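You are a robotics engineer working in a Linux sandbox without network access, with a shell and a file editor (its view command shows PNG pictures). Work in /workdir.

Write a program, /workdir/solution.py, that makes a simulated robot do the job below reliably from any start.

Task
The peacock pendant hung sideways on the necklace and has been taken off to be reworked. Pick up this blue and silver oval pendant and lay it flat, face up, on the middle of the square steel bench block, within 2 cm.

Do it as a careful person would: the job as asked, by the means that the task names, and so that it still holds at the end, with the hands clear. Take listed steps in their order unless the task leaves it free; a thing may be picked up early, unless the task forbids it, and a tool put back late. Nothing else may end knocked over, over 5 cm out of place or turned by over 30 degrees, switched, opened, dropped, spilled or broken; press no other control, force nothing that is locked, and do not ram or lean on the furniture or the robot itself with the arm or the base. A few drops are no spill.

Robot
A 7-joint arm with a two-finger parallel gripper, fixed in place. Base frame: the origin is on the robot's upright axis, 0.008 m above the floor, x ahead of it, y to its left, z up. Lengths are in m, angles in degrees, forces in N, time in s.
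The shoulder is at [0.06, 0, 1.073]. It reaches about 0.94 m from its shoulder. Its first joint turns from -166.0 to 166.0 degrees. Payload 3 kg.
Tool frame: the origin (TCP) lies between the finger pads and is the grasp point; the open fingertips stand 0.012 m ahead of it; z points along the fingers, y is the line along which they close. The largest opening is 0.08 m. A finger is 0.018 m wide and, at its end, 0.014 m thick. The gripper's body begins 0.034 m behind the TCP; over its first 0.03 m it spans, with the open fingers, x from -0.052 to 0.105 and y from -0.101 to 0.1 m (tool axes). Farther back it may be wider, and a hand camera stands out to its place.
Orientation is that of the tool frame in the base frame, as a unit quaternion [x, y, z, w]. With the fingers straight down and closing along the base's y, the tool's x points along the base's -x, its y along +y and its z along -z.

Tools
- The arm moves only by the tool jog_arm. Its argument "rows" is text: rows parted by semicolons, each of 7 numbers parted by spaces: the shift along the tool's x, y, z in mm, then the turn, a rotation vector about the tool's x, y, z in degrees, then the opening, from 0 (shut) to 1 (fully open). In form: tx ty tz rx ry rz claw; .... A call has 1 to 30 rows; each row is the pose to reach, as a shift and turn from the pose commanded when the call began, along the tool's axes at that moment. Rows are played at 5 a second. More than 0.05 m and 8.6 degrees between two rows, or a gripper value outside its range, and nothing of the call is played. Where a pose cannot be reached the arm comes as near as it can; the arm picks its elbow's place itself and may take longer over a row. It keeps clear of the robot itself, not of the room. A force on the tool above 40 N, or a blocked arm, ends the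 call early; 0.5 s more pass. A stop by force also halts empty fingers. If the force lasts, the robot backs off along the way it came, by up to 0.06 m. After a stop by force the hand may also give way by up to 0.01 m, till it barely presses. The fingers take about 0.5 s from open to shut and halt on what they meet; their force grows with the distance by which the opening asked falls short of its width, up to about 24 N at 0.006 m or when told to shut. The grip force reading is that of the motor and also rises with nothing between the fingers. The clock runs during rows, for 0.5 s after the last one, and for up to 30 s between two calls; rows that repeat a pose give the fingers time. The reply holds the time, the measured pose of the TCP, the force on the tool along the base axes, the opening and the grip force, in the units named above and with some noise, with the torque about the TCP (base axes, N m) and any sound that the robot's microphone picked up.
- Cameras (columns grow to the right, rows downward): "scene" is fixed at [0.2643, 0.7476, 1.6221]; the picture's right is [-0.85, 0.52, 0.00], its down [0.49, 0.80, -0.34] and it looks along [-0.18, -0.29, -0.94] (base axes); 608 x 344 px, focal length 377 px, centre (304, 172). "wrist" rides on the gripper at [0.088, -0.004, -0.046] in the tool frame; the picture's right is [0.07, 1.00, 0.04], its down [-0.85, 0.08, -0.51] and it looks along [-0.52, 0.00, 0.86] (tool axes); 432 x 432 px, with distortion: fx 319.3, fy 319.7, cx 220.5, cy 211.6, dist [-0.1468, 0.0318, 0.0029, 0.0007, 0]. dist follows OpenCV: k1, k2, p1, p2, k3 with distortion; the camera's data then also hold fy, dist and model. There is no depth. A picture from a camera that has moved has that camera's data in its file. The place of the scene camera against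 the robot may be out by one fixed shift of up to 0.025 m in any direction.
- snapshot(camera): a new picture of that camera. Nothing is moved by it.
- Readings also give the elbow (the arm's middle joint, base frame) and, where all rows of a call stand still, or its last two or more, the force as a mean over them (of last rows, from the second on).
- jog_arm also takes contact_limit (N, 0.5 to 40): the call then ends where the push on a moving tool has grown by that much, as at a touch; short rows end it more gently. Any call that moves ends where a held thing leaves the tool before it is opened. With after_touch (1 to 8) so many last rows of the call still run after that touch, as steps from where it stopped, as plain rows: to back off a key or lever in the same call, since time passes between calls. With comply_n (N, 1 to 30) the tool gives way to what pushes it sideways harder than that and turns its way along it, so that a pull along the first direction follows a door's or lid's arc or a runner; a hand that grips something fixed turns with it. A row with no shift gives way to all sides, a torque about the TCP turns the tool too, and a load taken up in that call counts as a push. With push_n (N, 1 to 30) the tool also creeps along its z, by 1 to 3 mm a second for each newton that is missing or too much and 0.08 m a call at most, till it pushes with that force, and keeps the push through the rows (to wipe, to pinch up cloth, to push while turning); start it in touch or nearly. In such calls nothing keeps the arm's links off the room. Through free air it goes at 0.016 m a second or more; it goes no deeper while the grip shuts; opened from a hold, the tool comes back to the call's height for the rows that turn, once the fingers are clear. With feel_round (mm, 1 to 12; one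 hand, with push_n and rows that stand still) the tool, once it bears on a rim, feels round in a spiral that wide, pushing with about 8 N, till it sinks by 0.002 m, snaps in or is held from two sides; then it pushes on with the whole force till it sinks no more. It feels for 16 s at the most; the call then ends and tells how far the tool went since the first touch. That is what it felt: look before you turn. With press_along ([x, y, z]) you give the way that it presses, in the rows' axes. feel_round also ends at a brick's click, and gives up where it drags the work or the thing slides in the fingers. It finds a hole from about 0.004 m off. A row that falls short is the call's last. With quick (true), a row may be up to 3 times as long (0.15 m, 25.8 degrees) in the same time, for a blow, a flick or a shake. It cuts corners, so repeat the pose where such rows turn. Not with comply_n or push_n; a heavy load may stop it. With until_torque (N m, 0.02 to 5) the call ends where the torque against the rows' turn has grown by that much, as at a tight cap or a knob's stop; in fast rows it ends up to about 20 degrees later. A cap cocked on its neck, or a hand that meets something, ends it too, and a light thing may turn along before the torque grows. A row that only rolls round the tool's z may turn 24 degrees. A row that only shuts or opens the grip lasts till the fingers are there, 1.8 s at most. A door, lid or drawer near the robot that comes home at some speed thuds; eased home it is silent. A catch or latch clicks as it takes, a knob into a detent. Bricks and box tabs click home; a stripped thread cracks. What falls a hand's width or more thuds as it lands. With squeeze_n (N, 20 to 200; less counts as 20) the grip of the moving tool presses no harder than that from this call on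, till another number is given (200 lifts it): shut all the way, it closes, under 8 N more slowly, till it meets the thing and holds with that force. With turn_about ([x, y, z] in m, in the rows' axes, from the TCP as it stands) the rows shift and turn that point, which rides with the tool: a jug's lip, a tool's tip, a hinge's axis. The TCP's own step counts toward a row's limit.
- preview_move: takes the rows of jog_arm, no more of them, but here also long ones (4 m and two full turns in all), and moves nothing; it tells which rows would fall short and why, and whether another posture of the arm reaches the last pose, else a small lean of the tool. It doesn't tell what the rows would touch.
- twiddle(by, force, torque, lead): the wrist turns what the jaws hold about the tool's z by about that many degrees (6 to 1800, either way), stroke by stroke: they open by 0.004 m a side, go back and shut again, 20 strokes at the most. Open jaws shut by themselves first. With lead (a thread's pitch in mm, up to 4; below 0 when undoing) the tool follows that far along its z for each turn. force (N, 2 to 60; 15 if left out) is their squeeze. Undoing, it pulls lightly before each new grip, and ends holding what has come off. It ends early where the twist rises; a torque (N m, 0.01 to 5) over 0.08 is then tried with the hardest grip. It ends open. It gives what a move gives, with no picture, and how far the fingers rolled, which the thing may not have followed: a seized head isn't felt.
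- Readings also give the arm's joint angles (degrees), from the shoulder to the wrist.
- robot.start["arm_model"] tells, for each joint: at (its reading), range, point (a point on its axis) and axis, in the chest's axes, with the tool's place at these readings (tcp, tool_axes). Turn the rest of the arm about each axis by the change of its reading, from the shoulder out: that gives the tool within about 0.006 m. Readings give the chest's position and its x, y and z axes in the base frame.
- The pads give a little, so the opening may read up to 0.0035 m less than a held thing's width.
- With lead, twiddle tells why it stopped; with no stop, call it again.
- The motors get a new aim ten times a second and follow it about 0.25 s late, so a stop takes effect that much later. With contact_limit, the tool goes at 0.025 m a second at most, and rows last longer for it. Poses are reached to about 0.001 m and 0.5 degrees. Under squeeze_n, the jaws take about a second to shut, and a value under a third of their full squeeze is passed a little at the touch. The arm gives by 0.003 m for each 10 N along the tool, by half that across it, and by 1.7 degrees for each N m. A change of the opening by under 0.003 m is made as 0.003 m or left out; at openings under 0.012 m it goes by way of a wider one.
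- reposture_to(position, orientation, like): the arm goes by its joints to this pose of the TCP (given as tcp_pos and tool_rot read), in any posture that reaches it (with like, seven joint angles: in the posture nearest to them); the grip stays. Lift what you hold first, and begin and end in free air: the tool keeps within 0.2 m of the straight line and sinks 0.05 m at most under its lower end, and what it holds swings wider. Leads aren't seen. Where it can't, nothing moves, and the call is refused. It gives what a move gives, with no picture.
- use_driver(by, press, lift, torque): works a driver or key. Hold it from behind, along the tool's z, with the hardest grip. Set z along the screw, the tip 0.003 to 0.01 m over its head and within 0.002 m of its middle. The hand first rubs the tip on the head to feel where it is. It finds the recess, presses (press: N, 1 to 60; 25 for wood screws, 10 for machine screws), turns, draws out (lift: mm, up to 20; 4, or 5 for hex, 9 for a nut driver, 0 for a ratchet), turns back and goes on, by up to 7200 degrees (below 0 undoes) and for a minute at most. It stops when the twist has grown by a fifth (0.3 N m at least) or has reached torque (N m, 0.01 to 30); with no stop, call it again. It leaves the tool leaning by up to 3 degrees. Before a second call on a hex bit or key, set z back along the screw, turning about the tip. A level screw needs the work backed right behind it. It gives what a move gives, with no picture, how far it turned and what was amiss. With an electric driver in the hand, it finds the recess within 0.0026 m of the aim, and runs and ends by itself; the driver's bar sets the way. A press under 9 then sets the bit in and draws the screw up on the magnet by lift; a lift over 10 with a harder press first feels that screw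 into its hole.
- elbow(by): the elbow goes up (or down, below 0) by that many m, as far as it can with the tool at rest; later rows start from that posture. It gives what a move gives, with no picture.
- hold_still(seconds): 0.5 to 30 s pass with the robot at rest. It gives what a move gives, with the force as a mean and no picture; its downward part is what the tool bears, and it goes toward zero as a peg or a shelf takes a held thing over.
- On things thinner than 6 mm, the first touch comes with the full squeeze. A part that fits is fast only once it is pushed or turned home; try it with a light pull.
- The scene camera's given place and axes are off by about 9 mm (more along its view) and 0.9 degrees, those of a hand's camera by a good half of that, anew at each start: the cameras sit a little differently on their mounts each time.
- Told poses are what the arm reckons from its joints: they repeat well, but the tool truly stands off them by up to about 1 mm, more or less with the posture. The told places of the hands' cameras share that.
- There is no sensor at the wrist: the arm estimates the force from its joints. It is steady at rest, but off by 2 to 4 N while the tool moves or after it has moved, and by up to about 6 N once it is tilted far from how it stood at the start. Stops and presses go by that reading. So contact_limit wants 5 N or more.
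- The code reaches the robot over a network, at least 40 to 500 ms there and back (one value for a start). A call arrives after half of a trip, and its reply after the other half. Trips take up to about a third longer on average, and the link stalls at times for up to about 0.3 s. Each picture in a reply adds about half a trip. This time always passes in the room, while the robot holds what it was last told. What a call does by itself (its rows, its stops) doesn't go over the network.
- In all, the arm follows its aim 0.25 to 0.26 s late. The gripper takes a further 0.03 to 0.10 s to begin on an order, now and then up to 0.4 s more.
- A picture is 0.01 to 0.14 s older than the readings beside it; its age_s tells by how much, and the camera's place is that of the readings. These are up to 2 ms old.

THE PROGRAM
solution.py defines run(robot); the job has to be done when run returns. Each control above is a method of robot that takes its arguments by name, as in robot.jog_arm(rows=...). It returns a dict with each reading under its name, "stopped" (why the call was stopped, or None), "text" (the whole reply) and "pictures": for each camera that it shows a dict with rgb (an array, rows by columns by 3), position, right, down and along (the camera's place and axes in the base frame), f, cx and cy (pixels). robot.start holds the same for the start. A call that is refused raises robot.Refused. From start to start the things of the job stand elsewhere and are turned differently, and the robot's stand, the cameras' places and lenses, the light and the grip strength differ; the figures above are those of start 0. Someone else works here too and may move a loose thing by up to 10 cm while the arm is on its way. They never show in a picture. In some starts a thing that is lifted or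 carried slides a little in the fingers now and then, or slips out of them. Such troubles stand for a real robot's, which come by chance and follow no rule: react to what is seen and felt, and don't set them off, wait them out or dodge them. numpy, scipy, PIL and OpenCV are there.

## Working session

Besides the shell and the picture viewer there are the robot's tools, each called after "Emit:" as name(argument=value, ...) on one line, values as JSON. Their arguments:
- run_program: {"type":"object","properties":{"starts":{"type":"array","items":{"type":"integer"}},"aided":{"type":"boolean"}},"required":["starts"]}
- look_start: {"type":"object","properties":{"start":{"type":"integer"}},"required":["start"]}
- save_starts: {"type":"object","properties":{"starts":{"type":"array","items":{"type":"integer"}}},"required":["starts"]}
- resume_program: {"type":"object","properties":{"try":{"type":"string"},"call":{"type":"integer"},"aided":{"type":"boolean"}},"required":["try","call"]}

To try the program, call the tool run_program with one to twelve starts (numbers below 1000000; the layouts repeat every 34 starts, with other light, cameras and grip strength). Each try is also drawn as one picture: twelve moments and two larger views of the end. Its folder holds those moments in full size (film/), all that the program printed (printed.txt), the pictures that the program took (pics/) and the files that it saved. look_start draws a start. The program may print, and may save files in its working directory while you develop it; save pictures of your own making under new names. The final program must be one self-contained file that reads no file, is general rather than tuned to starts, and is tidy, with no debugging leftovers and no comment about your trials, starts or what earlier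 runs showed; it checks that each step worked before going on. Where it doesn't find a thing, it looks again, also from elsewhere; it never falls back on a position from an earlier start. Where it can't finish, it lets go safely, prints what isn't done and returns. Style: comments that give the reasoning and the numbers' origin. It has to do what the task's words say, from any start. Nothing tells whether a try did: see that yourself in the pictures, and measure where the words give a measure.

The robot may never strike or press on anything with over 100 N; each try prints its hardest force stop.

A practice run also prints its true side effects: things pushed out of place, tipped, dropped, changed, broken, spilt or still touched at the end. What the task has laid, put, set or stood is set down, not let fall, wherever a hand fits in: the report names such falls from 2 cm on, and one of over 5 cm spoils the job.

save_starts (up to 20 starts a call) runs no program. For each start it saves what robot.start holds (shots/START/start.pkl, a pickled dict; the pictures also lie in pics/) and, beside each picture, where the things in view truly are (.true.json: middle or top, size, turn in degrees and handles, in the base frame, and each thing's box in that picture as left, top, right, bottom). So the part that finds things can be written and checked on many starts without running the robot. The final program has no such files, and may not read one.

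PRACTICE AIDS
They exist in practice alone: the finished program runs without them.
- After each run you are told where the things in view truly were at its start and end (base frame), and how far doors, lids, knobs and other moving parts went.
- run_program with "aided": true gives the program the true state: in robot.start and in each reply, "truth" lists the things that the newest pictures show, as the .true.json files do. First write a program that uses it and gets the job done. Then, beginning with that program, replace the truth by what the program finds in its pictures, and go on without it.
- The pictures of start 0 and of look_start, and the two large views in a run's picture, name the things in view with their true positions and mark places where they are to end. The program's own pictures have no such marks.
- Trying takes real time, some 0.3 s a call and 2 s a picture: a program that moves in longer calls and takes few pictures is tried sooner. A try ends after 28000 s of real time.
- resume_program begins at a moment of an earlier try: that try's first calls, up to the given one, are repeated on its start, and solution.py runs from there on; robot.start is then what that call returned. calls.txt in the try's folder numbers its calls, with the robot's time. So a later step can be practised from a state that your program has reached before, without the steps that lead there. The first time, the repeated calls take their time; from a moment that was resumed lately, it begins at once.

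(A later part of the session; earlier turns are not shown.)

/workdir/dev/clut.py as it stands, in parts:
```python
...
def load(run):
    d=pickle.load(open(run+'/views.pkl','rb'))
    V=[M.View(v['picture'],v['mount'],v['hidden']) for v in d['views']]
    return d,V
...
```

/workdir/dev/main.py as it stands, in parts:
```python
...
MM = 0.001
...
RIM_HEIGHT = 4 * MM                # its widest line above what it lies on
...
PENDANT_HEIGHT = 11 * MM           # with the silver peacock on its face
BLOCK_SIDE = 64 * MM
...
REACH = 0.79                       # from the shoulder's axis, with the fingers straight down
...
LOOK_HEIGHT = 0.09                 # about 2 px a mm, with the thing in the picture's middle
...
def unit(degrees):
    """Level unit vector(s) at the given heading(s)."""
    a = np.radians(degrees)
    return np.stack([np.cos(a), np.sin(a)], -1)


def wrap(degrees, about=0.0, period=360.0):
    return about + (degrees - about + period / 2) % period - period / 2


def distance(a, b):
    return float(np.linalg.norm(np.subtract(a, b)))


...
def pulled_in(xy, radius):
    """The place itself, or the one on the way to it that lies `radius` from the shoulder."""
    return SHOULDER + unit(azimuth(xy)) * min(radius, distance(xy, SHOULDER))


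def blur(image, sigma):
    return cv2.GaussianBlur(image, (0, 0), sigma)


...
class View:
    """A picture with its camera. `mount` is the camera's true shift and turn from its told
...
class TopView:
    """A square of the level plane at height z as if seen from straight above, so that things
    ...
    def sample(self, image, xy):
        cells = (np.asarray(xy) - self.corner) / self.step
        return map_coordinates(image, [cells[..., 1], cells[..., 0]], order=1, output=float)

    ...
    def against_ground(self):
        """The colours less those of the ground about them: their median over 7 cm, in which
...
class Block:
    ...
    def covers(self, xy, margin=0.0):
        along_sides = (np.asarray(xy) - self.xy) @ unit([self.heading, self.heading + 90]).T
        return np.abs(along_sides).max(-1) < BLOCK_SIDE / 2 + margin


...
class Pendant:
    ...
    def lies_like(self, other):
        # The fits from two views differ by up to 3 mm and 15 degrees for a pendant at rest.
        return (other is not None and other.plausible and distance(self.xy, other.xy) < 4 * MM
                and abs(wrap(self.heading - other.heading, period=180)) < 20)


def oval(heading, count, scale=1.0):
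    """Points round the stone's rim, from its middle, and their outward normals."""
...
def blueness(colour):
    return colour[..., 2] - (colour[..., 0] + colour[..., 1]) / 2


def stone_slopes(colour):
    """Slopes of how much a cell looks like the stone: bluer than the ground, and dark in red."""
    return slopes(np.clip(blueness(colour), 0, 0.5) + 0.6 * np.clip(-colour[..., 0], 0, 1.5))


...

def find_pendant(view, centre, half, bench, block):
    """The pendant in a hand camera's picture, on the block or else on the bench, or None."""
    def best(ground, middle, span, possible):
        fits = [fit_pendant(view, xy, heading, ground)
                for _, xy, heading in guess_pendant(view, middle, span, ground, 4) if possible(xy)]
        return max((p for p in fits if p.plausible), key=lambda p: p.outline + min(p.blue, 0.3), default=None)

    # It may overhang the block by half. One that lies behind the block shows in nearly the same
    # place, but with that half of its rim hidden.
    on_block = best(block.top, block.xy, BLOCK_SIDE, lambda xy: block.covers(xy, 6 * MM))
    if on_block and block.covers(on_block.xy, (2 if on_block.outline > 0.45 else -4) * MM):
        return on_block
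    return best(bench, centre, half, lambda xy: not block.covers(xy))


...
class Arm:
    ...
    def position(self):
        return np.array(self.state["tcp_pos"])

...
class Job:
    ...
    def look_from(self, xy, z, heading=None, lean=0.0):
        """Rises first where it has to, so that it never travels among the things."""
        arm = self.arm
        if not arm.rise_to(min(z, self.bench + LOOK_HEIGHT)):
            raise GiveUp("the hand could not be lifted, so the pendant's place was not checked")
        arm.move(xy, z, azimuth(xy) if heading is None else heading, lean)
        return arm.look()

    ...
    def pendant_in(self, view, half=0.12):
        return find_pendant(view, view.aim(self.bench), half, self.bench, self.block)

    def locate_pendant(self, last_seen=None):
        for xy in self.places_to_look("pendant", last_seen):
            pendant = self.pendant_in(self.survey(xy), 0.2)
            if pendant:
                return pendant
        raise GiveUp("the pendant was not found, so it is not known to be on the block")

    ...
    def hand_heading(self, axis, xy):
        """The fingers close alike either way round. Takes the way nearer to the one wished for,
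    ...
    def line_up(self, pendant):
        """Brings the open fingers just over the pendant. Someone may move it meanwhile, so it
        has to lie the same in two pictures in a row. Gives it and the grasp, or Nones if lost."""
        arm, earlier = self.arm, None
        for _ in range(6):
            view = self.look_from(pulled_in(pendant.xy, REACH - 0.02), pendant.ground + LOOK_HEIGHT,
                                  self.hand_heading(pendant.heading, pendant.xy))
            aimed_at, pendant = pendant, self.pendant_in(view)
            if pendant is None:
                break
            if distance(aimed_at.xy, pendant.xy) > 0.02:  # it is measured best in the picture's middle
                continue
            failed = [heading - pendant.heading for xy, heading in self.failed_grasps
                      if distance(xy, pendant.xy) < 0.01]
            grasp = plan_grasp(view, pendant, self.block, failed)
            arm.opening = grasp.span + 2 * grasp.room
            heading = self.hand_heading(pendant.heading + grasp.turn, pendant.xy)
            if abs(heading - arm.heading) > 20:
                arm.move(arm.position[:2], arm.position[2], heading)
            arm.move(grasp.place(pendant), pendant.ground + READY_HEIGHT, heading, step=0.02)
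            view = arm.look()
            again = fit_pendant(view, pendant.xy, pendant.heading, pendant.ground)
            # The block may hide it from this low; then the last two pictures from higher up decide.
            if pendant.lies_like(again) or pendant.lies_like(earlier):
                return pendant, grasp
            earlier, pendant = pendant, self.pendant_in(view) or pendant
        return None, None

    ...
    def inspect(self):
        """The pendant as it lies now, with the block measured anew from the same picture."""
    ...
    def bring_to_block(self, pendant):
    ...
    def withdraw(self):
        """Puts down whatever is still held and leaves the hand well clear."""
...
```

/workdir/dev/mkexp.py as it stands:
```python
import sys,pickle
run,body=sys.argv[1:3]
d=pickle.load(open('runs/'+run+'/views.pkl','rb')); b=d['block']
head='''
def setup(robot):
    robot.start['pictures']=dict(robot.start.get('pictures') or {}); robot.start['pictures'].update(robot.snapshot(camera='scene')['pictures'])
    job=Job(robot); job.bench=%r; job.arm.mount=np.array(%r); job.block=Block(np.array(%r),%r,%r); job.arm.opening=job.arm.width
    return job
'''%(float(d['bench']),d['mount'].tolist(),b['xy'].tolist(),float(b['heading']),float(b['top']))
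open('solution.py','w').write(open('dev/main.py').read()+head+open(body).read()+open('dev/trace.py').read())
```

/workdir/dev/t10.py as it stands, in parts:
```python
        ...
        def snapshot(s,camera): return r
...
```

Emit:
run_program(starts=[27,33,6,12], aided=true)

```text
start 27: the program ran to its end; ended at 372 s after 262 calls; force stops 0; side effects: none; picture: runs/036_start27/film.png
truly, at the start (base frame, m): peacock pendant middle [0.119, 0.574, 0.756], turned 42.0 degrees; bench block face top [0.377, 0.704, 0.769], turned -37.0 degrees
truly, at the end (base frame, m): peacock pendant middle [0.37, 0.707, 0.775], turned 66.0 degrees; bench block face top [0.376, 0.708, 0.769], turned -38.0 degrees; turquoise bead middle [0.419, 0.579, 0.754], turned 8.0 degrees; copper disc middle [0.302, 0.684, 0.751], turned -55.0 degrees; steel bench block middle [0.376, 0.708, 0.76], turned -32.0 degrees; flat-nose pliers handle middle [0.488, 0.555, 0.755], turned to -0.0 degrees (shut 17.0, open 0.0); flat-nose pliers middle [0.506, 0.527, 0.754], turned 19.0 degrees; copper disc middle [0.307, 0.784, 0.751], turned -4.0 degrees; copper disc middle [0.435, 0.771, 0.751], turned 0.0 degrees; caliper slide middle [0.426, 0.863, 0.757], slid to 0.022 (shut 0.0, open 0.1); chasing hammer middle [0.296, 0.832, 0.763], turned 74.0 degrees; digital caliper middle [0.456, 0.855, 0.755], turned 9.0 degrees
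truly, parts that move: flat-nose pliers handle turns from 17 (shut) to 0 (open) degrees: -0 at the start, -0 to -0 on the way, -0 at the end; caliper slide slides from 0 (shut) to 100 (open) mm: 22 at the start, 22 to 22 on the way, 22 at the end; large jump ring end turns from 0 (shut) to 35 (open) degrees: 0 at the start, 0 to 0 on the way, 0 at the end; large jump ring end turns from 0 (shut) to 35 (open) degrees: -0 at the start, -0 to -0 on the way, -0 at the end; large jump ring end turns from 0 (shut) to 35 (open) degrees: -0 at the start, -0 to -0 on the way, -0 at the end; large jump ring end turns from 0 (shut) to 35 (open) degrees: 0 at the start, 0 to 0 on the way, 0 at the end
0 ([9.0, -7.0], 'z24 tilt 0') seen up -> ([-0.0, 1.0], 'z24 tilt 0') 26s
1 ([27.0, 48.0], 'z5 tilt 0') seen up -> ([-5.0, -0.0], 'z24 tilt 0') 49s
2 ([-39.0, -33.0], 'z17 tilt 57') seen None -> ([1.0, -2.0], 'z24 tilt 0') 71s
3 ([-6.0, 16.0], 'z24 tilt 0') seen up -> ([1.0, 0.0], 'z24 tilt 0') 27s
4 ([58.0, -17.0], 'z3 tilt 167') seen DOWN -> ([-5.0, 6.0], 'z24 tilt 0') 41s

start 33: the program ran to its end; ended at 153 s after 86 calls; force stops 0; side effects: pendant tipped; pendant doesn't lie flat; picture: runs/036_start33/film.png
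truly, at the start (base frame, m): peacock pendant middle [0.261, 0.579, 0.757], turned -112.0 degrees; bench block face top [0.351, 0.683, 0.77], turned -23.0 degrees; flat-nose pliers middle [0.55, 0.542, 0.756], turned 45.0 degrees; flat-nose pliers handle middle [0.521, 0.559, 0.756], turned to -0.0 degrees (shut 17.0, open 0.0); turquoise bead middle [0.382, 0.592, 0.755], turned -16.0 degrees; chain-nose pliers middle [0.626, 0.369, 0.756], turned -77.0 degrees; chain-nose pliers handle middle [0.658, 0.384, 0.756], turned to -0.0 degrees (shut 17.0, open 0.0); steel bench block middle [0.351, 0.683, 0.761], turned -17.0 degrees; wire-wrapped silk bead middle [0.74, 0.381, 0.757], turned -80.0 degrees; stone bead link middle [0.739, 0.349, 0.756], turned 138.0 degrees; copper disc middle [0.225, 0.666, 0.752], turned -58.0 degrees; stone bead link middle [0.745, 0.435, 0.756], turned 87.0 degrees; stone bead link middle [0.579, 0.697, 0.76], turned -63.0 degrees; stone bead link middle [0.762, 0.329, 0.756], turned -42.0 degrees; stone bead link middle [0.594, 0.702, 0.76], turned -88.0 degrees; turquoise bead middle [0.621, 0.694, 0.76], turned 115.0 degrees
truly, at the end (base frame, m): peacock pendant middle [0.387, 0.664, 0.763], turned -2.0 degrees; bench block face top [0.351, 0.683, 0.77], turned -23.0 degrees; copper disc middle [0.225, 0.666, 0.752], turned -58.0 degrees; copper disc middle [0.267, 0.742, 0.752], turned -92.0 degrees
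truly, parts that move: flat-nose pliers handle turns from 17 (shut) to 0 (open) degrees: -0 at the start, -0 to -0 on the way, -0 at the end; chain-nose pliers handle turns from 17 (shut) to 0 (open) degrees: -0 at the start, -0 to -0 on the way, -0 at the end; caliper slide slides from 0 (shut) to 100 (open) mm: 22 at the start, 22 to 22 on the way, 22 at the end; bead box lid turns from 0 (shut) to 105 (open) degrees: 105 at the start, 105 to 105 on the way, 105 at the end; white task lamp switch turns from 0 (shut) to 60 (open) degrees: 60 at the start, 60 to 60 on the way, 60 at the end
0 ([-7.0, -39.0], 'z12 tilt 67') seen None GIVEUP the pendant was not found, so it is not known to be on the block

start 6: the program ran to its end; ended at 579 s after 417 calls; force stops 0; side effects: none; picture: runs/036_start6/film.png
truly, at the start (base frame, m): peacock pendant middle [0.411, 0.458, 0.759], turned -122.0 degrees; bench block face top [0.308, 0.745, 0.773], turned -36.0 degrees; copper disc middle [0.226, 0.723, 0.754], turned 20.0 degrees; steel bench block middle [0.308, 0.745, 0.763], turned -30.0 degrees; turquoise bead middle [0.414, 0.693, 0.758], turned -20.0 degrees; flat-nose pliers middle [0.511, 0.657, 0.758], turned -11.0 degrees; chain-nose pliers middle [0.602, 0.483, 0.758], turned -29.0 degrees; carnelian bead middle [0.464, 0.734, 0.758], turned -95.0 degrees; flat-nose pliers handle middle [0.51, 0.695, 0.759], turned to -0.0 degrees (shut 17.0, open 0.0); copper disc middle [0.239, 0.826, 0.754], turned -59.0 degrees; chain-nose pliers handle middle [0.611, 0.517, 0.758], turned to -0.0 degrees (shut 17.0, open 0.0)
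truly, at the end (base frame, m): peacock pendant middle [0.309, 0.742, 0.778], turned 160.0 degrees; bench block face top [0.309, 0.741, 0.773], turned -39.0 degrees; copper disc middle [0.226, 0.723, 0.754], turned 20.0 degrees; steel bench block middle [0.309, 0.741, 0.763], turned -33.0 degrees; turquoise bead middle [0.414, 0.693, 0.758], turned -20.0 degrees; flat-nose pliers middle [0.511, 0.657, 0.758], turned -11.0 degrees; copper disc middle [0.239, 0.826, 0.754], turned -59.0 degrees; carnelian bead middle [0.464, 0.734, 0.758], turned -95.0 degrees; copper disc middle [0.31, 0.833, 0.754], turned -49.0 degrees; flat-nose pliers handle middle [0.51, 0.695, 0.759], turned to -0.0 degrees (shut 17.0, open 0.0); chain-nose pliers middle [0.602, 0.483, 0.758], turned -29.0 degrees; chasing hammer middle [0.207, 0.857, 0.766], turned 69.0 degrees; caliper slide middle [0.357, 0.913, 0.76], slid to 0.022 (shut 0.0, open 0.1); digital caliper middle [0.381, 0.893, 0.758], turned -16.0 degrees; chain-nose pliers handle middle [0.611, 0.517, 0.758], turned to -0.0 degrees (shut 17.0, open 0.0); stone bead link middle [0.587, 0.745, 0.762], turned -24.0 degrees
truly, parts that move: flat-nose pliers handle turns from 17 (shut) to 0 (open) degrees: -0 at the start, -0 to -0 on the way, -0 at the end; chain-nose pliers handle turns from 17 (shut) to 0 (open) degrees: -0 at the start, -0 to -0 on the way, -0 at the end; caliper slide slides from 0 (shut) to 100 (open) mm: 22 at the start, 22 to 22 on the way, 22 at the end; large jump ring end turns from 0 (shut) to 35 (open) degrees: 0 at the start, 0 to 0 on the way, 0 at the end; large jump ring end turns from 0 (shut) to 35 (open) degrees: -0 at the start, -0 to -0 on the way, -0 at the end; large jump ring end turns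 from 0 (shut) to 35 (open) degrees: 0 at the start, 0 to 0 on the way, 0 at the end; large jump ring end turns from 0 (shut) to 35 (open) degrees: -0 at the start, -0 to -0 on the way, -0 at the end
0 ([-7.0, 53.0], 'z4 tilt 167') seen DOWN -> ([-3.0, 1.0], 'z24 tilt 0') 192s
1 ([-17.0, 22.0], 'z24 tilt 0') seen up -> ([2.0, -3.0], 'z24 tilt 0') 22s
2 ([-54.0, 25.0], 'z4 tilt 167') seen DOWN -> ([-0.0, 1.0], 'z24 tilt 0') 94s
3 ([-8.0, 2.0], 'z24 tilt 0') seen up -> ([2.0, -1.0], 'z24 tilt 0') 23s
4 ([48.0, -7.0], 'z4 tilt 167') seen DOWN -> ([1.0, -1.0], 'z24 tilt 0') 88s

start 12: the program ran to its end; ended at 543 s after 344 calls; force stops 1, the hardest at 40 N; side effects: none; picture: runs/036_start12/film.png
truly, at the start (base frame, m): peacock pendant middle [0.268, 0.39, 0.759], turned -30.0 degrees; bench block face top [0.301, 0.674, 0.772], turned -60.0 degrees
truly, at the end (base frame, m): peacock pendant middle [0.294, 0.674, 0.778], turned 74.0 degrees; bench block face top [0.302, 0.674, 0.772], turned -61.0 degrees; turquoise bead middle [0.355, 0.605, 0.757], turned -40.0 degrees; steel bench block middle [0.302, 0.674, 0.762], turned -55.0 degrees; carnelian bead middle [0.434, 0.617, 0.757], turned -15.0 degrees; copper disc middle [0.27, 0.748, 0.754], turned -100.0 degrees; flat-nose pliers handle middle [0.447, 0.595, 0.757], turned to -0.0 degrees (shut 17.0, open 0.0); copper disc middle [0.273, 0.775, 0.754], turned -60.0 degrees; flat-nose pliers middle [0.482, 0.588, 0.757], turned 66.0 degrees; copper disc middle [0.304, 0.786, 0.754], turned -60.0 degrees; digital caliper middle [0.361, 0.78, 0.757], turned -82.0 degrees; chasing hammer middle [0.228, 0.803, 0.765], turned 78.0 degrees; amethyst bead middle [0.608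, 0.695, 0.761], turned 86.0 degrees; bead organiser box middle [0.575, 0.778, 0.767], turned -102.0 degrees; chain-nose pliers middle [0.618, 0.338, 0.757], turned -41.0 degrees
truly, parts that move: flat-nose pliers handle turns from 17 (shut) to 0 (open) degrees: -0 at the start, -0 to -0 on the way, -0 at the end; caliper slide slides from 0 (shut) to 100 (open) mm: 22 at the start, 22 to 22 on the way, 22 at the end; chain-nose pliers handle turns from 17 (shut) to 0 (open) degrees: -0 at the start, -0 to -0 on the way, -0 at the end; bead box lid turns from 0 (shut) to 105 (open) degrees: 105 at the start, 105 to 105 on the way, 105 at the end
0 ([7.0, 50.0], 'z5 tilt 167') seen DOWN -> ([-1.0, -1.0], 'z26 tilt 0') 59s
1 ([60.0, 5.0], 'z5 tilt 167') seen DOWN -> ([-6.0, -2.0], 'z26 tilt 0') 112s
2 ([-11.0, 43.0], 'z7 tilt 0') seen up -> ([-0.0, -4.0], 'z26 tilt 0') 48s
3 ([-76.0, 24.0], 'z5 tilt 167') seen DOWN -> ([-6.0, 0.0], 'z26 tilt 0') 74s
4 ([66.0, -10.0], 'z5 tilt 167') seen DOWN -> ([-5.0, 3.0], 'z26 tilt 0') 90s
```

```bash
cd /workdir && python dev/summ.py 036 33 | cut -c1-900; python dev/summ.py 036 27 | grep "DROP 2"; python dev/summ.py 036 6 | grep "DROP 0"; python dev/summ.py 036 12 | grep "DROP 1"; grep -n "passed its" runs/036_start12/log.txt | cut -c1-150
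```

```text
33 V6:0.261,0.579,h158,o0.52,b0.38 V7:0.261,0.579,h159,o0.62,b0.30 G(0,0,0.007) pick:True w0.0200 carry:T w0.0200 set:N noblock V10:0.352,0.683,h68,o0.48,b0.18 V11:0.352,0.683,h67,o0.49,b0.17 V12:0.352,0.683,h68,o0.48,b0.18 G(0,0,0.007) pick:True w0.0200 carry:T w0.0200 
  DROP 0 V15:NONE V16:NONE V18:NONE V19:NONE V20:NONE V21:NONE V22:NONE V23:NONE V24:NONE V25:NONE V26:NONE V27:NONE V28:NONE V29:NONE V30:NONE V31:NONE
  DROP 2 V35:NONE V36:0.387,0.661,h56,o0.66,b0.27 V37:NONE V38:NONE V39:NONE V41:0.386,0.660,h57,o0.54,b0.23 V42:NONE V43:0.386,0.661,h56,o0.59,b0.25 V44:NONE V45:0.387,0.661,h54,o0.61,b0.24 V46:0.387,0.662,h68,o0.54,b0.30 G(30,-0.004,0.007) V47:NONE V48:0.387,0.662,h51,o0.62,b0.34 G(50,-0.004,0.007) pick:True w0.0071 carry:T w0.0071 LAY set:N V52:0.378,0.707,h166,o0.60,b0.43 V53:0.378,0.707,h166,o0.63,b0.43 V54:0.379,0.707,h-13,o0.65,b0.41 G(0,0,0.007) pick:True w0.0204 carry:T w0.0204 REACH 
  DROP 0 V18:0.256,0.767,h22,o0.59,b0.89 V19:0.255,0.766,h13,o0.55,b0.84 G(-20,-0.002,0.007) V20:0.260,0.764,h4,o0.42,b0.85 V21:0.258,0.768,h32,o0.50,b0.81 G(-60,0,0.007) pick:True w0.0203 SLIP carry:F w0.0000 V23:0.266,0.775,h36,o0.39,b0.81 V24:0.266,0.774,h45,o0.84,b0.94 G(90,0.004,0.007) pick:True w0.0355 SLIP carry:F w0.0000 V26:0.265,0.769,h72,o0.55,b0.82 V27:0.268,0.769,h101,o0.50,b0.86 G(50,0.004,0.007) V28:0.270,0.769,h123,o0.71,b0.96 V29:0.263,0.770,h52,o0.44,b0.75 G(-50,-0.004,0.003) V30:0.270,0.770,h134,o0.46,b0.81 V31:0.262,0.770,h51,o0.43,b0.73 G(-50,-0.004,0.003) pick:False w0.0382 V33:0.268,0.770,h114,o0.56,b0.95 V34:0.266,0.773,h83,o0.60,b0.85 G(60,0.004,0.003) V35:0.287,0.756,h-45,o0.35,b0.30 V36:0.261,0.771,h46,o0.39,b0.65 V37:0.267,0.773,h109,o0.39,b0.90 G(30,0.004,0.007) pick:True w0.0224 carry:T w0.0224 set:N V40:0.305,0.740,h37,o0.65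,b0.92 V41:0.307,0.741,h42,o0.57,b0.88 G(0,0,0.007) pick:True w0.0203 carry:T w0.0203 set:N V44:0.308,0.742,h64,o0.60,b0.92 V45:0.308,0.743,h65,o0.59,b0.89 G(0,0,0.007) EDGE:1 carry:T w0.0099 LAY set:N V48:0.305,0.740,h160,o0.55,b0.43 V49:0.305,0.740,h160,o0.55,b0.43 V50:0.305,0.740,h161,o0.60,b0.44 G(0,0,0.007) pick:True w0.0203 carry:T w0.0203 
  DROP 1 REACH REACH REACH V27:0.345,0.714,h145,o0.57,b0.90 V28:0.344,0.714,h125,o0.55,b0.89 G(80,0,0.007) pick:True w0.0228 carry:T w0.0228 set:N V31:0.303,0.677,h32,o0.50,b0.90 V32:0.302,0.677,h39,o0.46,b0.84 G(0,0,0.007) pick:True w0.0210 carry:T w0.0210 set:N V35:0.301,0.676,h80,o0.44,b0.82 V36:0.301,0.673,h58,o0.50,b0.86 G(0,0,0.007) EDGE:1 carry:T w0.0098 LAY set:N V39:0.300,0.670,h-12,o0.53,b0.36 V40:0.300,0.670,h-12,o0.50,b0.37 V41:0.301,0.670,h168,o0.55,b0.42 G(0,0,0.007) pick:True w0.0206 carry:T w0.0206 
301:play (18) -> False t329.1 [0.3015, 0.6748, 0.7843] h71 w0.0320 F[0.7, -0.8, 3.4] stopped in row 9: the force on the tool passed its limit at  
```

```bash
cd /workdir && python dev/pv.py 036_start33:10,15,16 036_start27:35,36,37 036_start6:19,21,29 | awk '{print}' | head -0; python - <<'E'
import cv2
im=cv2.imread('/tmp/c.png'); print(im.shape)
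E
```

```text
(1554, 1554, 3)
```

```bash
cd /workdir && python dev/pv.py 036_start33:10,15,16 036_start27:35,36,37 036_start6:19,21,29 > /tmp/o.txt; sed -n 296,306p runs/036_start12/log.txt | cut -c1-150
```

```text
play (5) -> True t324.1 [0.262, 0.7067, 0.7998] h128 w0.0322 F[0.8, 0.8, -0.9]  
play (9) -> True t326.5 [0.3011, 0.6744, 0.7997] h71 w0.0322 F[-1.3, -0.3, 1.3]  
look  -> V49 
block_support (V49,Block([0.3009 0.6746],36,0.7714)) -> 0.9511 
carry_to_block  -> True 
play (18) -> False t329.1 [0.3015, 0.6748, 0.7843] h71 w0.0320 F[0.7, -0.8, 3.4] stopped in row 9: the force on the tool passed its limit at  
play (1) -> True t329.9 [0.3011, 0.6745, 0.785] h71 w0.0320 F[-0.2, -0.2, 0.6]  
play (3) -> True t331.3 [0.3011, 0.675, 0.7851] h71 w0.0440 F[-0.1, -0.5, 0.9]  
set_down  -> None 
play (3) -> True t332.5 [0.301, 0.675, 0.8429] h71 w0.0440 F[-0.2, -1.4, 0.9]  
play (3) -> True t333.7 [0.3016, 0.6747, 0.8909] h71 w0.0440 F[0.6, -0.6, 2.4]  
```

View /tmp/c.png

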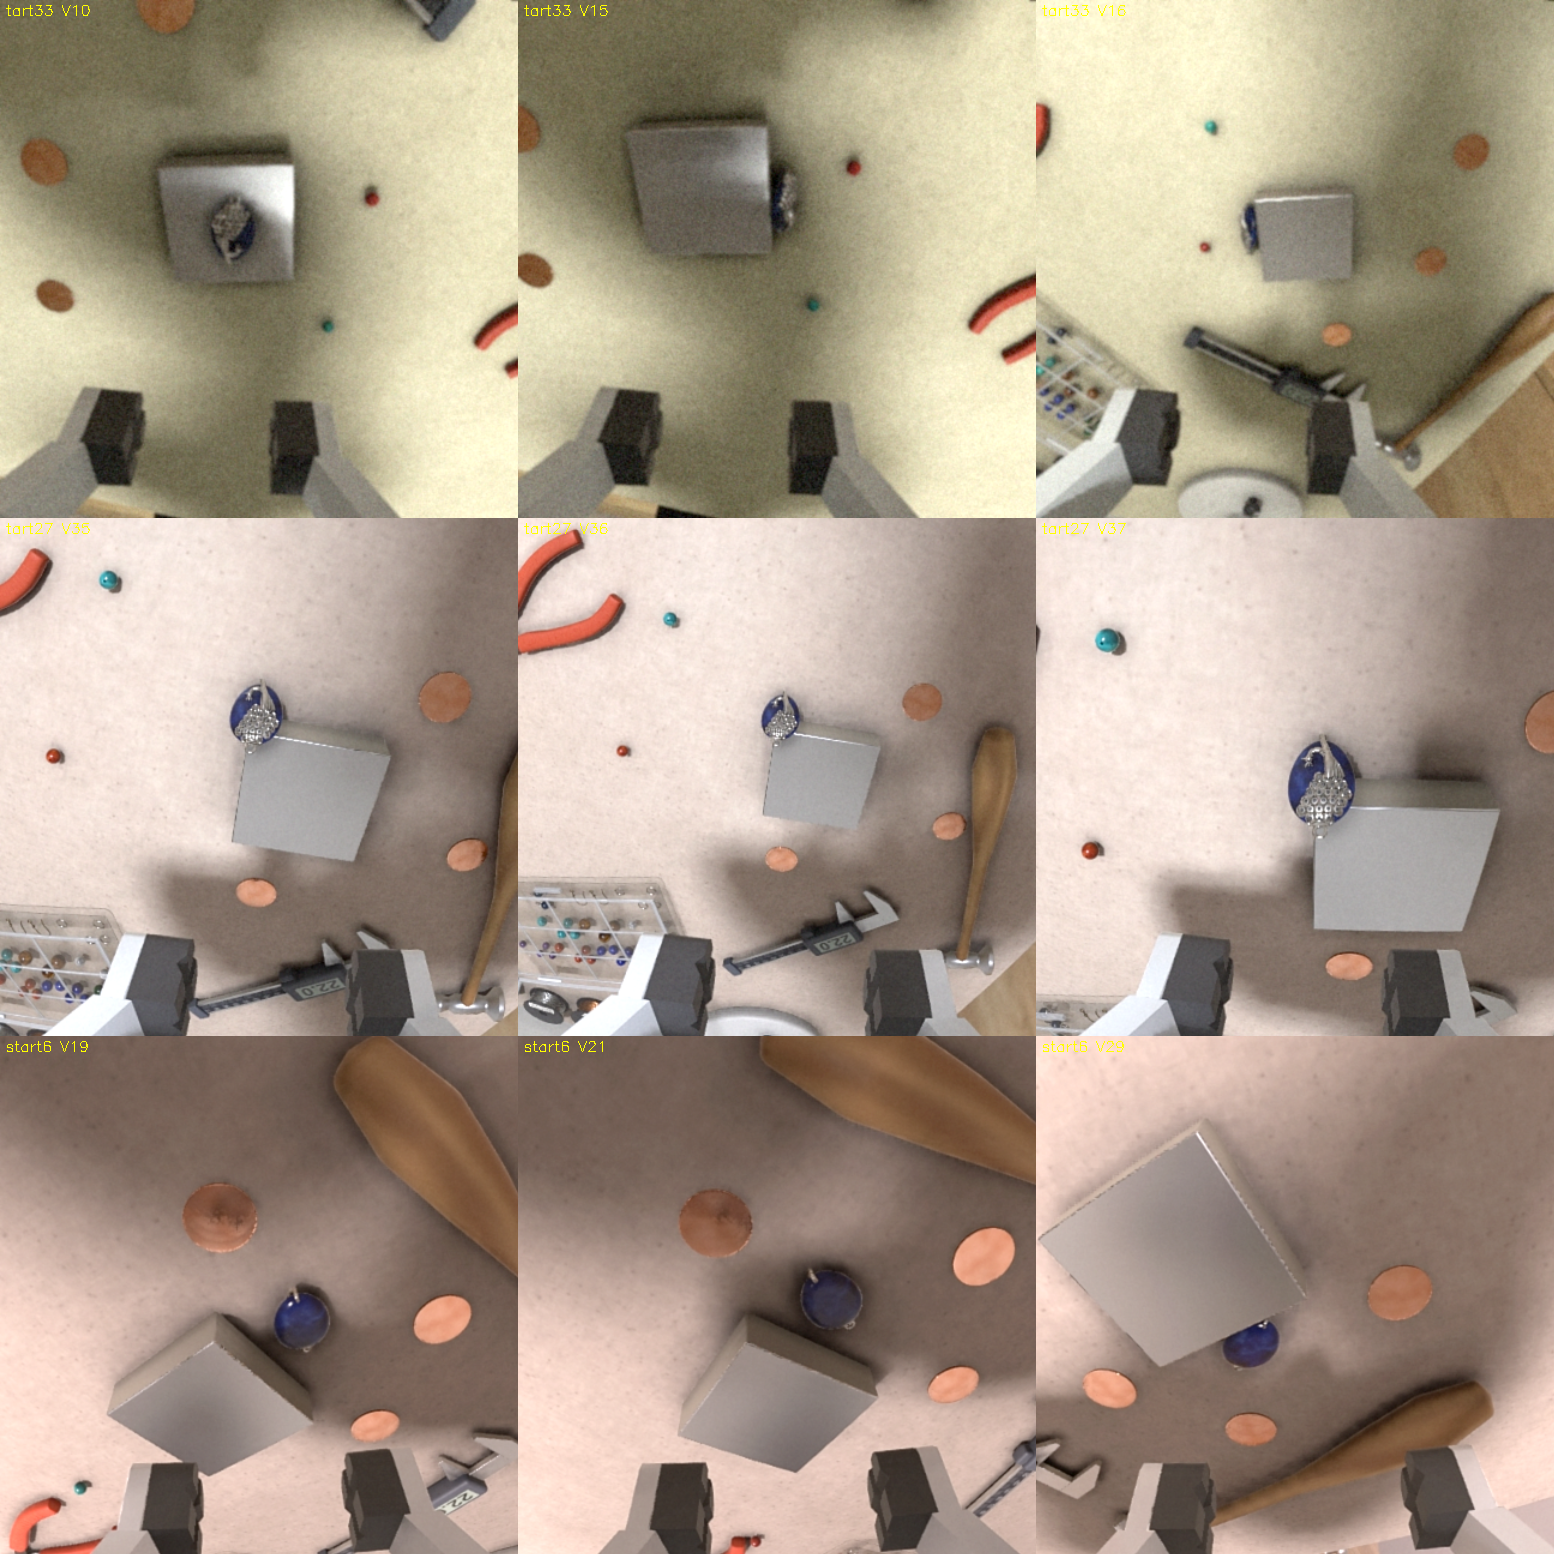

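```bash
cd /workdir && python - <<'E'
import json,glob
t=json.load(open(glob.glob('shots/0/pics/*scene*.true.json')[0]))
t=t if isinstance(t,list) else sum((v if isinstance(v,list) else [v] for v in t.values()),[])
print([x for x in t if 'peacock' in str(x)][:1])
E
cat > dev/corpus.py <<'E'
# all traced views in which pendant_in was called, with the block as then known and the logged result
import sys,pickle,re,glob,os,numpy as np
sys.path.insert(0,'/workdir/dev')
import main as M
def corpus(pat='*'):
    for r in sorted(glob.glob('/workdir/runs/%s/views.pkl'%pat)):
        r=os.path.dirname(r); d=pickle.load(open(r+'/views.pkl','rb'))
        if not d['block']: continue
        block=M.Block(**{k:d['block'][k] for k in('xy','heading','top')})
        for l in open(r+'/log.txt'):
            m=re.search(r'Block\(\[(.*?)\],(.*?),(.*?)\)',l)
            if m and l.startswith('block_in'): block=M.Block(np.array(m.group(1).split(),float),float(m.group(2)),block.top)
            if l.startswith('pendant_in'):
                n=int(re.search(r'V(-?\d+)',l).group(1)); v=d['views'][n]
                m=re.search(r'Pendant\(\[(.*?)\],(.*?)\)',l)
                p=m and (np.array(m.group(1).split(),float),*map(float,m.group(2).split(',')))
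                yield os.path.basename(r),n,M.View(v['picture'],d['mount'],v['hidden']),d['bench'],block,p
E
python - <<'E'
import sys; sys.path.insert(0,'/workdir/dev')
from corpus import *
from collections import Counter
C=list(corpus()); print(len(C), sum(1 for c in C if c[5] and c[5][4]>0.72))
print(Counter(c[0] for c in C if not c[5]))
E
```

```text
[{'name': 'peacock pendant', 'centre': [0.299, 0.437, 0.757], 'size': [0.022, 0.038, 0.011], 'yaw': 134.0, 'tilt': 0, 'foot_top_z': [0.752, 0.763], 'box': [223, 193, 233, 208]}]
1107 227
Counter({'030_start27': 85, '036_start33': 16, '028_start26': 13, '036_start27': 8, '027_start118': 6, '007_start110': 1, '007_start116': 1, '011_start109': 1, '011_start117': 1, '011_start120': 1, '016_start109': 1, '018_start118': 1, '031_start107': 1, '036_start12': 1})
```

```bash
cd /workdir && cat > dev/t20.py <<'E'
import sys; sys.path.insert(0,'/workdir/dev')
from corpus import *
from main import *
def fit(view,xy,heading,ground,tilts):
    top = TopView(view, xy, 45 * MM, 0.5 * MM, ground + RIM_HEIGHT)
    colour = blur(top.against_ground(), 1)
    blue = np.clip(blueness(colour) / 0.5, 0, 1)
    gx, gy = stone_slopes(colour)
    k=(xy-view.origin[:2])/(view.origin[2]-ground)
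    res=[]
    for t,phi in tilts:
        def outline(p):
            h=heading + 5 * p[2]
            points, normals = oval(h, 64, 1 + 0.05 * p[3])
            points = points + (points@unit(h+phi))[:,None]*np.tan(np.radians(t))*k + xy + p[:2] * MM
            inward = -top.sample(gx, points) * normals[:, 0] - top.sample(gy, points) * normals[:, 1]
            spilt = top.sample(blue, points + normals * 1.5 * MM)
            return np.mean(np.tanh(np.maximum(inward, 0) / 0.06) - 0.7 * spilt)
        starts=[np.array([*p,0.]) for p in product((-1.5,0,1.5),(-1.5,0,1.5),range(0,72,3))]
        fits=[minimize(lambda p: 0.04 * p[3] ** 2 - outline(p), s, method="Nelder-Mead",options={"initial_simplex": s + np.vstack([np.zeros(4), np.eye(4)]),"xatol": 0.05, "fatol": 1e-3}) for s in sorted(starts,key=outline)[-4:]]
        f=min(fits,key=lambda f:f.fun); res.append((-f.fun,(heading+5*f.x[2])%360,f.x[3]))
    return res
if __name__=='__main__':
    C=[c for c in corpus('03*') if c[5] and c[5][4]>0.72]
    T=[(0,0)]+[(13,p) for p in range(0,180,20)]
    R=np.array([fit(c[2],c[5][0],c[5][2],c[5][1],T) for c in C])
    print(len(C)); 
    for t,r,s in zip(T,R[:,:,0].mean(0),R[:,:,2].mean(0)): print(t,'%.3f %.2f'%(r,s))
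    np.save('/tmp/R.npy',R)
E
time python dev/t20.py
```

```text
94
(0, 0) 0.647 -0.27
(13, 0) 0.688 -0.40
(13, 20) 0.692 -0.45
(13, 40) 0.700 -0.55
(13, 60) 0.693 -0.61
(13, 80) 0.670 -0.42
(13, 100) 0.663 -0.39
(13, 120) 0.675 -0.42
(13, 140) 0.685 -0.47
(13, 160) 0.682 -0.43
real	0m39.681s
user	0m38.641s
sys	0m0.199s
```

```bash
cd /workdir && python - <<'E'
import pickle
for r,n in (('036_start6',40),('036_start12',35),('036_start33',15),('036_start27',35)):
    d=pickle.load(open('runs/%s/views.pkl'%r,'rb')); t=d['views'][n]['state']['time']
    print(r,[l.strip() for l in open('runs/%s/calls.txt'%r) if abs(float(l.split()[1])-t)<0.9])
E
cat > dev/e21.py <<'E'
def run(robot):
    job=setup(robot); arm=job.arm
    p=job.inspect()
    T=robot.snapshot(camera='wrist')['truth']; T=T if isinstance(T,list) else sum((v if isinstance(v,list) else [v] for v in T.values()),[])
    t=[t for t in T if t.get('name')=='peacock pendant'][0]; print(t)
    c=np.array(t['centre'][:2]); h0=t['yaw']+90
    for ahead,dz in ((0,0),(0.03,0),(0.05,0),(0.06,0.02)):
        out=''
        for h in (h0-30,h0,h0+30,h0+90,h0+150,h0+180):
            v=job.look_from(pulled_in(c+ahead*unit(h),REACH-0.02),p.ground+LOOK_HEIGHT+dz,h); q=job.pendant_in(v)
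            out+=' | none' if q is None else ' | %+.0f d%.1f o%.2f b%.2f'%(wrap(q.heading-h0,period=180),distance(q.xy,c)/MM,q.outline,q.bare)
        print(ahead,out)
E
python dev/mkexp.py 036_start12 dev/e21.py
```

```text
036_start6 ['142 211.8 s jog_arm', '143 211.9 s snapshot']
036_start12 ['135 214.6 s jog_arm', '136 214.7 s snapshot']
036_start33 ['49 86.7 s jog_arm', '50 87.1 s snapshot']
036_start27 ['129 189.0 s jog_arm', '130 189.1 s snapshot']
```

Emit:
resume_program(try="036_start12", call=135, aided=true)

```text
start 12: the program ran to its end; ended at 292 s after 56 calls; force stops 0; side effects: pendant tipped; pendant doesn't lie flat; picture: runs/037_start12/film.png
truly, at the start (base frame, m): peacock pendant middle [0.268, 0.39, 0.759], turned -30.0 degrees; bench block face top [0.301, 0.674, 0.772], turned -60.0 degrees
truly, at the end (base frame, m): peacock pendant middle [0.302, 0.674, 0.776], turned -21.0 degrees; bench block face top [0.302, 0.674, 0.772], turned -60.0 degrees; steel bench block middle [0.302, 0.674, 0.762], turned -54.0 degrees; turquoise bead middle [0.355, 0.605, 0.757], turned -40.0 degrees; copper disc middle [0.27, 0.748, 0.754], turned -100.0 degrees; copper disc middle [0.273, 0.775, 0.754], turned -60.0 degrees; flat-nose pliers handle middle [0.447, 0.595, 0.757], turned to -0.0 degrees (shut 17.0, open 0.0); copper disc middle [0.304, 0.786, 0.754], turned -60.0 degrees; digital caliper middle [0.361, 0.78, 0.757], turned -82.0 degrees; flat-nose pliers middle [0.482, 0.588, 0.757], turned 66.0 degrees; chasing hammer middle [0.228, 0.803, 0.765], turned 78.0 degrees; bead organiser box middle [0.575, 0.778, 0.767], turned -102.0 degrees; bead box lid middle [0.658, 0.759, 0.845], turned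 to 105.0 degrees (shut 0.0, open 105.0); chain-nose pliers middle [0.618, 0.338, 0.757], turned -41.0 degrees; wire-wrapped silk bead middle [0.688, 0.508, 0.758], turned -16.0 degrees; chain-nose pliers handle middle [0.636, 0.372, 0.758], turned to -0.0 degrees (shut 17.0, open 0.0)
truly, parts that move: flat-nose pliers handle turns from 17 (shut) to 0 (open) degrees: -0 at the start, -0 to -0 on the way, -0 at the end; caliper slide slides from 0 (shut) to 100 (open) mm: 22 at the start, 22 to 22 on the way, 22 at the end; chain-nose pliers handle turns from 17 (shut) to 0 (open) degrees: -0 at the start, -0 to -0 on the way, -0 at the end; bead box lid turns from 0 (shut) to 105 (open) degrees: 105 at the start, 105 to 105 on the way, 105 at the end; white task lamp switch turns from 0 (shut) to 60 (open) degrees: 60 at the start, 60 to 60 on the way, 60 at the end
{'name': 'peacock pendant', 'centre': [0.302, 0.674, 0.776], 'size': [0.022, 0.038, 0.011], 'yaw': -21.0, 'tilt': 167, 'foot_top_z': [0.765, 0.786]}
0  | -7 d2.2 o0.81 b0.97 | +2 d1.8 o0.74 b0.93 | +10 d2.0 o0.70 b0.94 | +14 d1.6 o0.46 b0.92 | -3 d2.3 o0.45 b0.86 | -8 d2.0 o0.52 b0.85
0.03  | -4 d1.3 o0.76 b0.91 | +1 d2.0 o0.77 b0.92 | +6 d1.6 o0.74 b0.92 | +7 d1.3 o0.58 b0.89 | -5 d1.3 o0.50 b0.88 | -8 d0.9 o0.56 b0.89
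0.05  | -5 d1.9 o0.80 b0.93 | +1 d1.5 o0.77 b0.91 | +3 d1.4 o0.75 b0.92 | +4 d1.0 o0.66 b0.92 | -2 d0.5 o0.67 b0.90 | -6 d0.6 o0.61 b0.87
0.06  | -6 d1.4 o0.63 b0.92 | +0 d1.4 o0.75 b0.92 | +3 d1.1 o0.63 b0.92 | -0 d1.0 o0.71 b0.85 | -6 d0.8 o0.53 b0.93 | -4 d1.0 o0.52 b0.92
```

```bash
cd /workdir && cat > dev/t21.py <<'E'
import sys; sys.path.insert(0,'/workdir/dev')
from corpus import *
from main import *
def strip(view,bench,block,thr):
    top = TopView(view, block.xy, 1.3*BLOCK_SIDE, MM, bench + 15*MM)
    blue = blur(blueness(top.colour),1)
    steel = block.covers(top.xy)
    if top.seen[steel].mean()<0.5: return None
    blue -= max(np.median(blue[steel&top.seen]), np.median(blue[~steel&top.seen]))
    band = block.covers(top.xy,14*MM)&~block.covers(top.xy,-3*MM)&top.seen
    return [int((band&(blue>t)).sum()) for t in thr]
neg=[]
for r,n,v,bench,block,p in corpus():
    a=strip(v,bench,block,(0.15,0.2,0.3))
    if a is None: continue
    if p is None:
        if r!='030_start27': print(r,n,a)
    elif not block.covers(p[0],45*MM) or distance(p[0],block.xy)<4*MM: neg.append((a,r,n))
print(len(neg))
for k in range(3): print(sorted(neg,key=lambda x:-x[0][k])[:8])
E
python dev/t21.py
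```

```text
016_start109 18 [57, 43, 34]
018_start118 8 [146, 128, 105]
027_start118 28 [43, 18, 0]
027_start118 30 [41, 20, 0]
027_start118 32 [43, 22, 0]
027_start118 34 [36, 15, 0]
027_start118 36 [44, 26, 0]
027_start118 38 [36, 12, 0]
028_start26 28 [0, 0, 0]
028_start26 45 [0, 0, 0]
028_start26 59 [0, 0, 0]
028_start26 63 [0, 0, 0]
028_start26 70 [0, 0, 0]
028_start26 74 [0, 0, 0]
028_start26 79 [0, 0, 0]
028_start26 83 [0, 0, 0]
028_start26 92 [0, 0, 0]
028_start26 96 [0, 0, 0]
028_start26 103 [0, 0, 0]
028_start26 118 [0, 0, 0]
028_start26 125 [0, 0, 0]
036_start12 46 [0, 0, 0]
036_start27 26 [86, 74, 54]
036_start27 35 [160, 135, 96]
036_start27 37 [196, 177, 131]
036_start27 38 [166, 145, 98]
036_start27 39 [163, 139, 92]
036_start27 42 [188, 165, 129]
036_start27 44 [150, 134, 101]
036_start27 47 [238, 229, 202]
036_start33 15 [126, 100, 56]
036_start33 16 [186, 163, 124]
036_start33 18 [104, 79, 35]
036_start33 28 [144, 118, 66]
036_start33 29 [136, 115, 78]
311
[([8, 3, 0], '028_start28', 7), ([0, 0, 0], '006_start0', 6), ([0, 0, 0], '006_start0', 12), ([0, 0, 0], '006_start1', 6), ([0, 0, 0], '006_start1', 10), ([0, 0, 0], '006_start22', 10), ([0, 0, 0], '006_start4', 6), ([0, 0, 0], '006_start4', 10)]
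[([8, 3, 0], '028_start28', 7), ([0, 0, 0], '006_start0', 6), ([0, 0, 0], '006_start0', 12), ([0, 0, 0], '006_start1', 6), ([0, 0, 0], '006_start1', 10), ([0, 0, 0], '006_start22', 10), ([0, 0, 0], '006_start4', 6), ([0, 0, 0], '006_start4', 10)]
[([0, 0, 0], '006_start0', 6), ([0, 0, 0], '006_start0', 12), ([0, 0, 0], '006_start1', 6), ([0, 0, 0], '006_start1', 10), ([0, 0, 0], '006_start22', 10), ([0, 0, 0], '006_start4', 6), ([0, 0, 0], '006_start4', 10), ([0, 0, 0], '007_start104', 6)]
```

```bash
cd /workdir && python - <<'E'
s=open('dev/main.py').read()
def rep(a,b):
    global s
    assert s.count(a)==1,(s.count(a),a)
    s=s.replace(a,b)
rep('''        return (other is not None and other.plausible and distance(self.xy, other.xy) < 4 * MM
                and abs(wrap(self.heading - other.heading, period=180)) < 20)
''','''        return distance(self.xy, other.xy) < 4 * MM and abs(wrap(self.heading - other.heading, period=180)) < 20
''')
rep('''            if pendant.lies_like(again) or pendant.lies_like(earlier):
''','''            if (again.plausible and pendant.lies_like(again)) or (earlier and pendant.lies_like(earlier)):
''')
rep('''def find_pendant(view, centre, half, bench, block):
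''','''def find_leaning_pendant(view, bench, block):
    """A pendant that has slid off the block may stand against its side, where it shows as a
    strip of blue and not as an oval. Gives it as if it lay along that side, or None."""
    top = TopView(view, block.xy, 1.3 * BLOCK_SIDE, MM, block.top - RIM_HEIGHT)
    blue, steel = blur(blueness(top.colour), 1), block.covers(top.xy)
    if top.seen[steel].mean() < 0.5:
        return None
    blue -= max(np.median(blue[top.seen & steel]), np.median(blue[top.seen & ~steel]))
    beside = block.covers(top.xy, PENDANT_HEIGHT + 3 * MM) & ~block.covers(top.xy, -3 * MM)
    cells = top.xy[beside & top.seen & (blue > 0.2)]
    # The stone's rim alone covers some 100 square mm, and a bead 30.
    if len(cells) < 50:
        return None
    offset = cells.mean(0) - block.xy
    outwards = max(block.heading + np.arange(4) * 90, key=lambda heading: offset @ unit(heading))
    along = unit(outwards + 90)
    # Half its thickness and its lean put its middle about 8 mm off the side.
    xy = block.xy + (BLOCK_SIDE / 2 + 8 * MM) * unit(outwards) + (offset @ along) * along
    return Pendant(xy, bench, outwards + 90, outline=0.0, blue=0.0, bare=0.0)


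def find_pendant(view, centre, half, bench, block):
''')
rep('''    return best(bench, centre, half, lambda xy: not block.covers(xy))
''','''    return best(bench, centre, half, lambda xy: not block.covers(xy)) or find_leaning_pendant(view, bench, block)
''')
rep('''            view = self.look_from(pulled_in(pendant.xy, REACH - 0.02), pendant.ground + LOOK_HEIGHT,
                                  self.hand_heading(pendant.heading, pendant.xy))
''','''            heading = self.hand_heading(pendant.heading, pendant.xy)
            # Face down it lies askew, and looks round unless the camera is nearly right over it.
            over = pendant.xy + (0 if pendant.face_up else 0.05) * unit(heading)
            view = self.look_from(pulled_in(over, REACH - 0.02), pendant.ground + LOOK_HEIGHT, heading)
''')
open('dev/main.py','w').write(s)
E
cat > dev/e22.py <<'E'
def run(robot):
    job=setup(robot); last=job.arm.position[:2]
    job.bring_to_block(job.inspect() or job.locate_pendant(last)); job.withdraw()
E
python dev/mkexp.py 036_start33 dev/e22.py
```

```text
(no output)
```

Emit:
resume_program(try="036_start33", call=49)

```text
start 33: the program ran to its end; ended at 157 s after 32 calls; force stops 0; side effects: none; picture: runs/038_start33/film.png
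truly, at the start (base frame, m): peacock pendant middle [0.261, 0.579, 0.757], turned -112.0 degrees; bench block face top [0.351, 0.683, 0.77], turned -23.0 degrees; flat-nose pliers middle [0.55, 0.542, 0.756], turned 45.0 degrees; flat-nose pliers handle middle [0.521, 0.559, 0.756], turned to -0.0 degrees (shut 17.0, open 0.0); turquoise bead middle [0.382, 0.592, 0.755], turned -16.0 degrees; chain-nose pliers middle [0.626, 0.369, 0.756], turned -77.0 degrees; chain-nose pliers handle middle [0.658, 0.384, 0.756], turned to -0.0 degrees (shut 17.0, open 0.0); steel bench block middle [0.351, 0.683, 0.761], turned -17.0 degrees; wire-wrapped silk bead middle [0.74, 0.381, 0.757], turned -80.0 degrees; stone bead link middle [0.739, 0.349, 0.756], turned 138.0 degrees; copper disc middle [0.225, 0.666, 0.752], turned -58.0 degrees; stone bead link middle [0.745, 0.435, 0.756], turned 87.0 degrees; stone bead link middle [0.579, 0.697, 0.76], turned -63.0 degrees; stone bead link middle [0.762, 0.329, 0.756], turned -42.0 degrees; stone bead link middle [0.594, 0.702, 0.76], turned -88.0 degrees; turquoise bead middle [0.621, 0.694, 0.76], turned 115.0 degrees
truly, at the end (base frame, m): peacock pendant middle [0.342, 0.684, 0.776], turned 66.0 degrees; bench block face top [0.347, 0.688, 0.77], turned -20.0 degrees; turquoise bead middle [0.382, 0.592, 0.755], turned -16.0 degrees; steel bench block middle [0.347, 0.688, 0.761], turned -14.0 degrees; copper disc middle [0.225, 0.666, 0.752], turned -58.0 degrees; copper disc middle [0.267, 0.742, 0.752], turned -92.0 degrees; flat-nose pliers handle middle [0.521, 0.559, 0.756], turned to -0.0 degrees (shut 17.0, open 0.0); flat-nose pliers middle [0.55, 0.542, 0.756], turned 45.0 degrees; digital caliper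 middle [0.414, 0.802, 0.756], turned -54.0 degrees; chain-nose pliers middle [0.626, 0.369, 0.756], turned -77.0 degrees; bead organiser box middle [0.616, 0.735, 0.765], turned -73.0 degrees; tiger eye bead middle [0.617, 0.761, 0.761], turned 21.0 degrees; chasing hammer middle [0.261, 0.888, 0.764], turned 41.0 degrees; chain-nose pliers handle middle [0.658, 0.384, 0.756], turned to -0.0 degrees (shut 17.0, open 0.0)
truly, parts that move: flat-nose pliers handle turns from 17 (shut) to 0 (open) degrees: -0 at the start, -0 to -0 on the way, -0 at the end; chain-nose pliers handle turns from 17 (shut) to 0 (open) degrees: -0 at the start, -0 to -0 on the way, -0 at the end; caliper slide slides from 0 (shut) to 100 (open) mm: 22 at the start, 22 to 22 on the way, 22 at the end; bead box lid turns from 0 (shut) to 105 (open) degrees: 105 at the start, 105 to 105 on the way, 105 at the end
```

```bash
cd /workdir && python dev/summ.py 038
```

```text
33 V0:0.387,0.664,h432,o0.00,b0.00 V1:0.385,0.660,h432,o0.00,b0.00 G(90,-0.004,0.005) V2:0.384,0.657,h432,o0.00,b0.00 V3:0.385,0.660,h432,o0.00,b0.00 G(80,-0.004,0.007) pick:True w0.0100 carry:T w0.0100 LAY set:N V7:0.342,0.683,h156,o0.48,b0.38
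```

```bash
cd /workdir && cp dev/main.py dev/main_v5.py && (cat dev/main.py; echo 'SEED=1; N=10; RANGE=(31,44)'; cat dev/drop.py dev/trace.py) > solution.py
```

```text
(no output)
```

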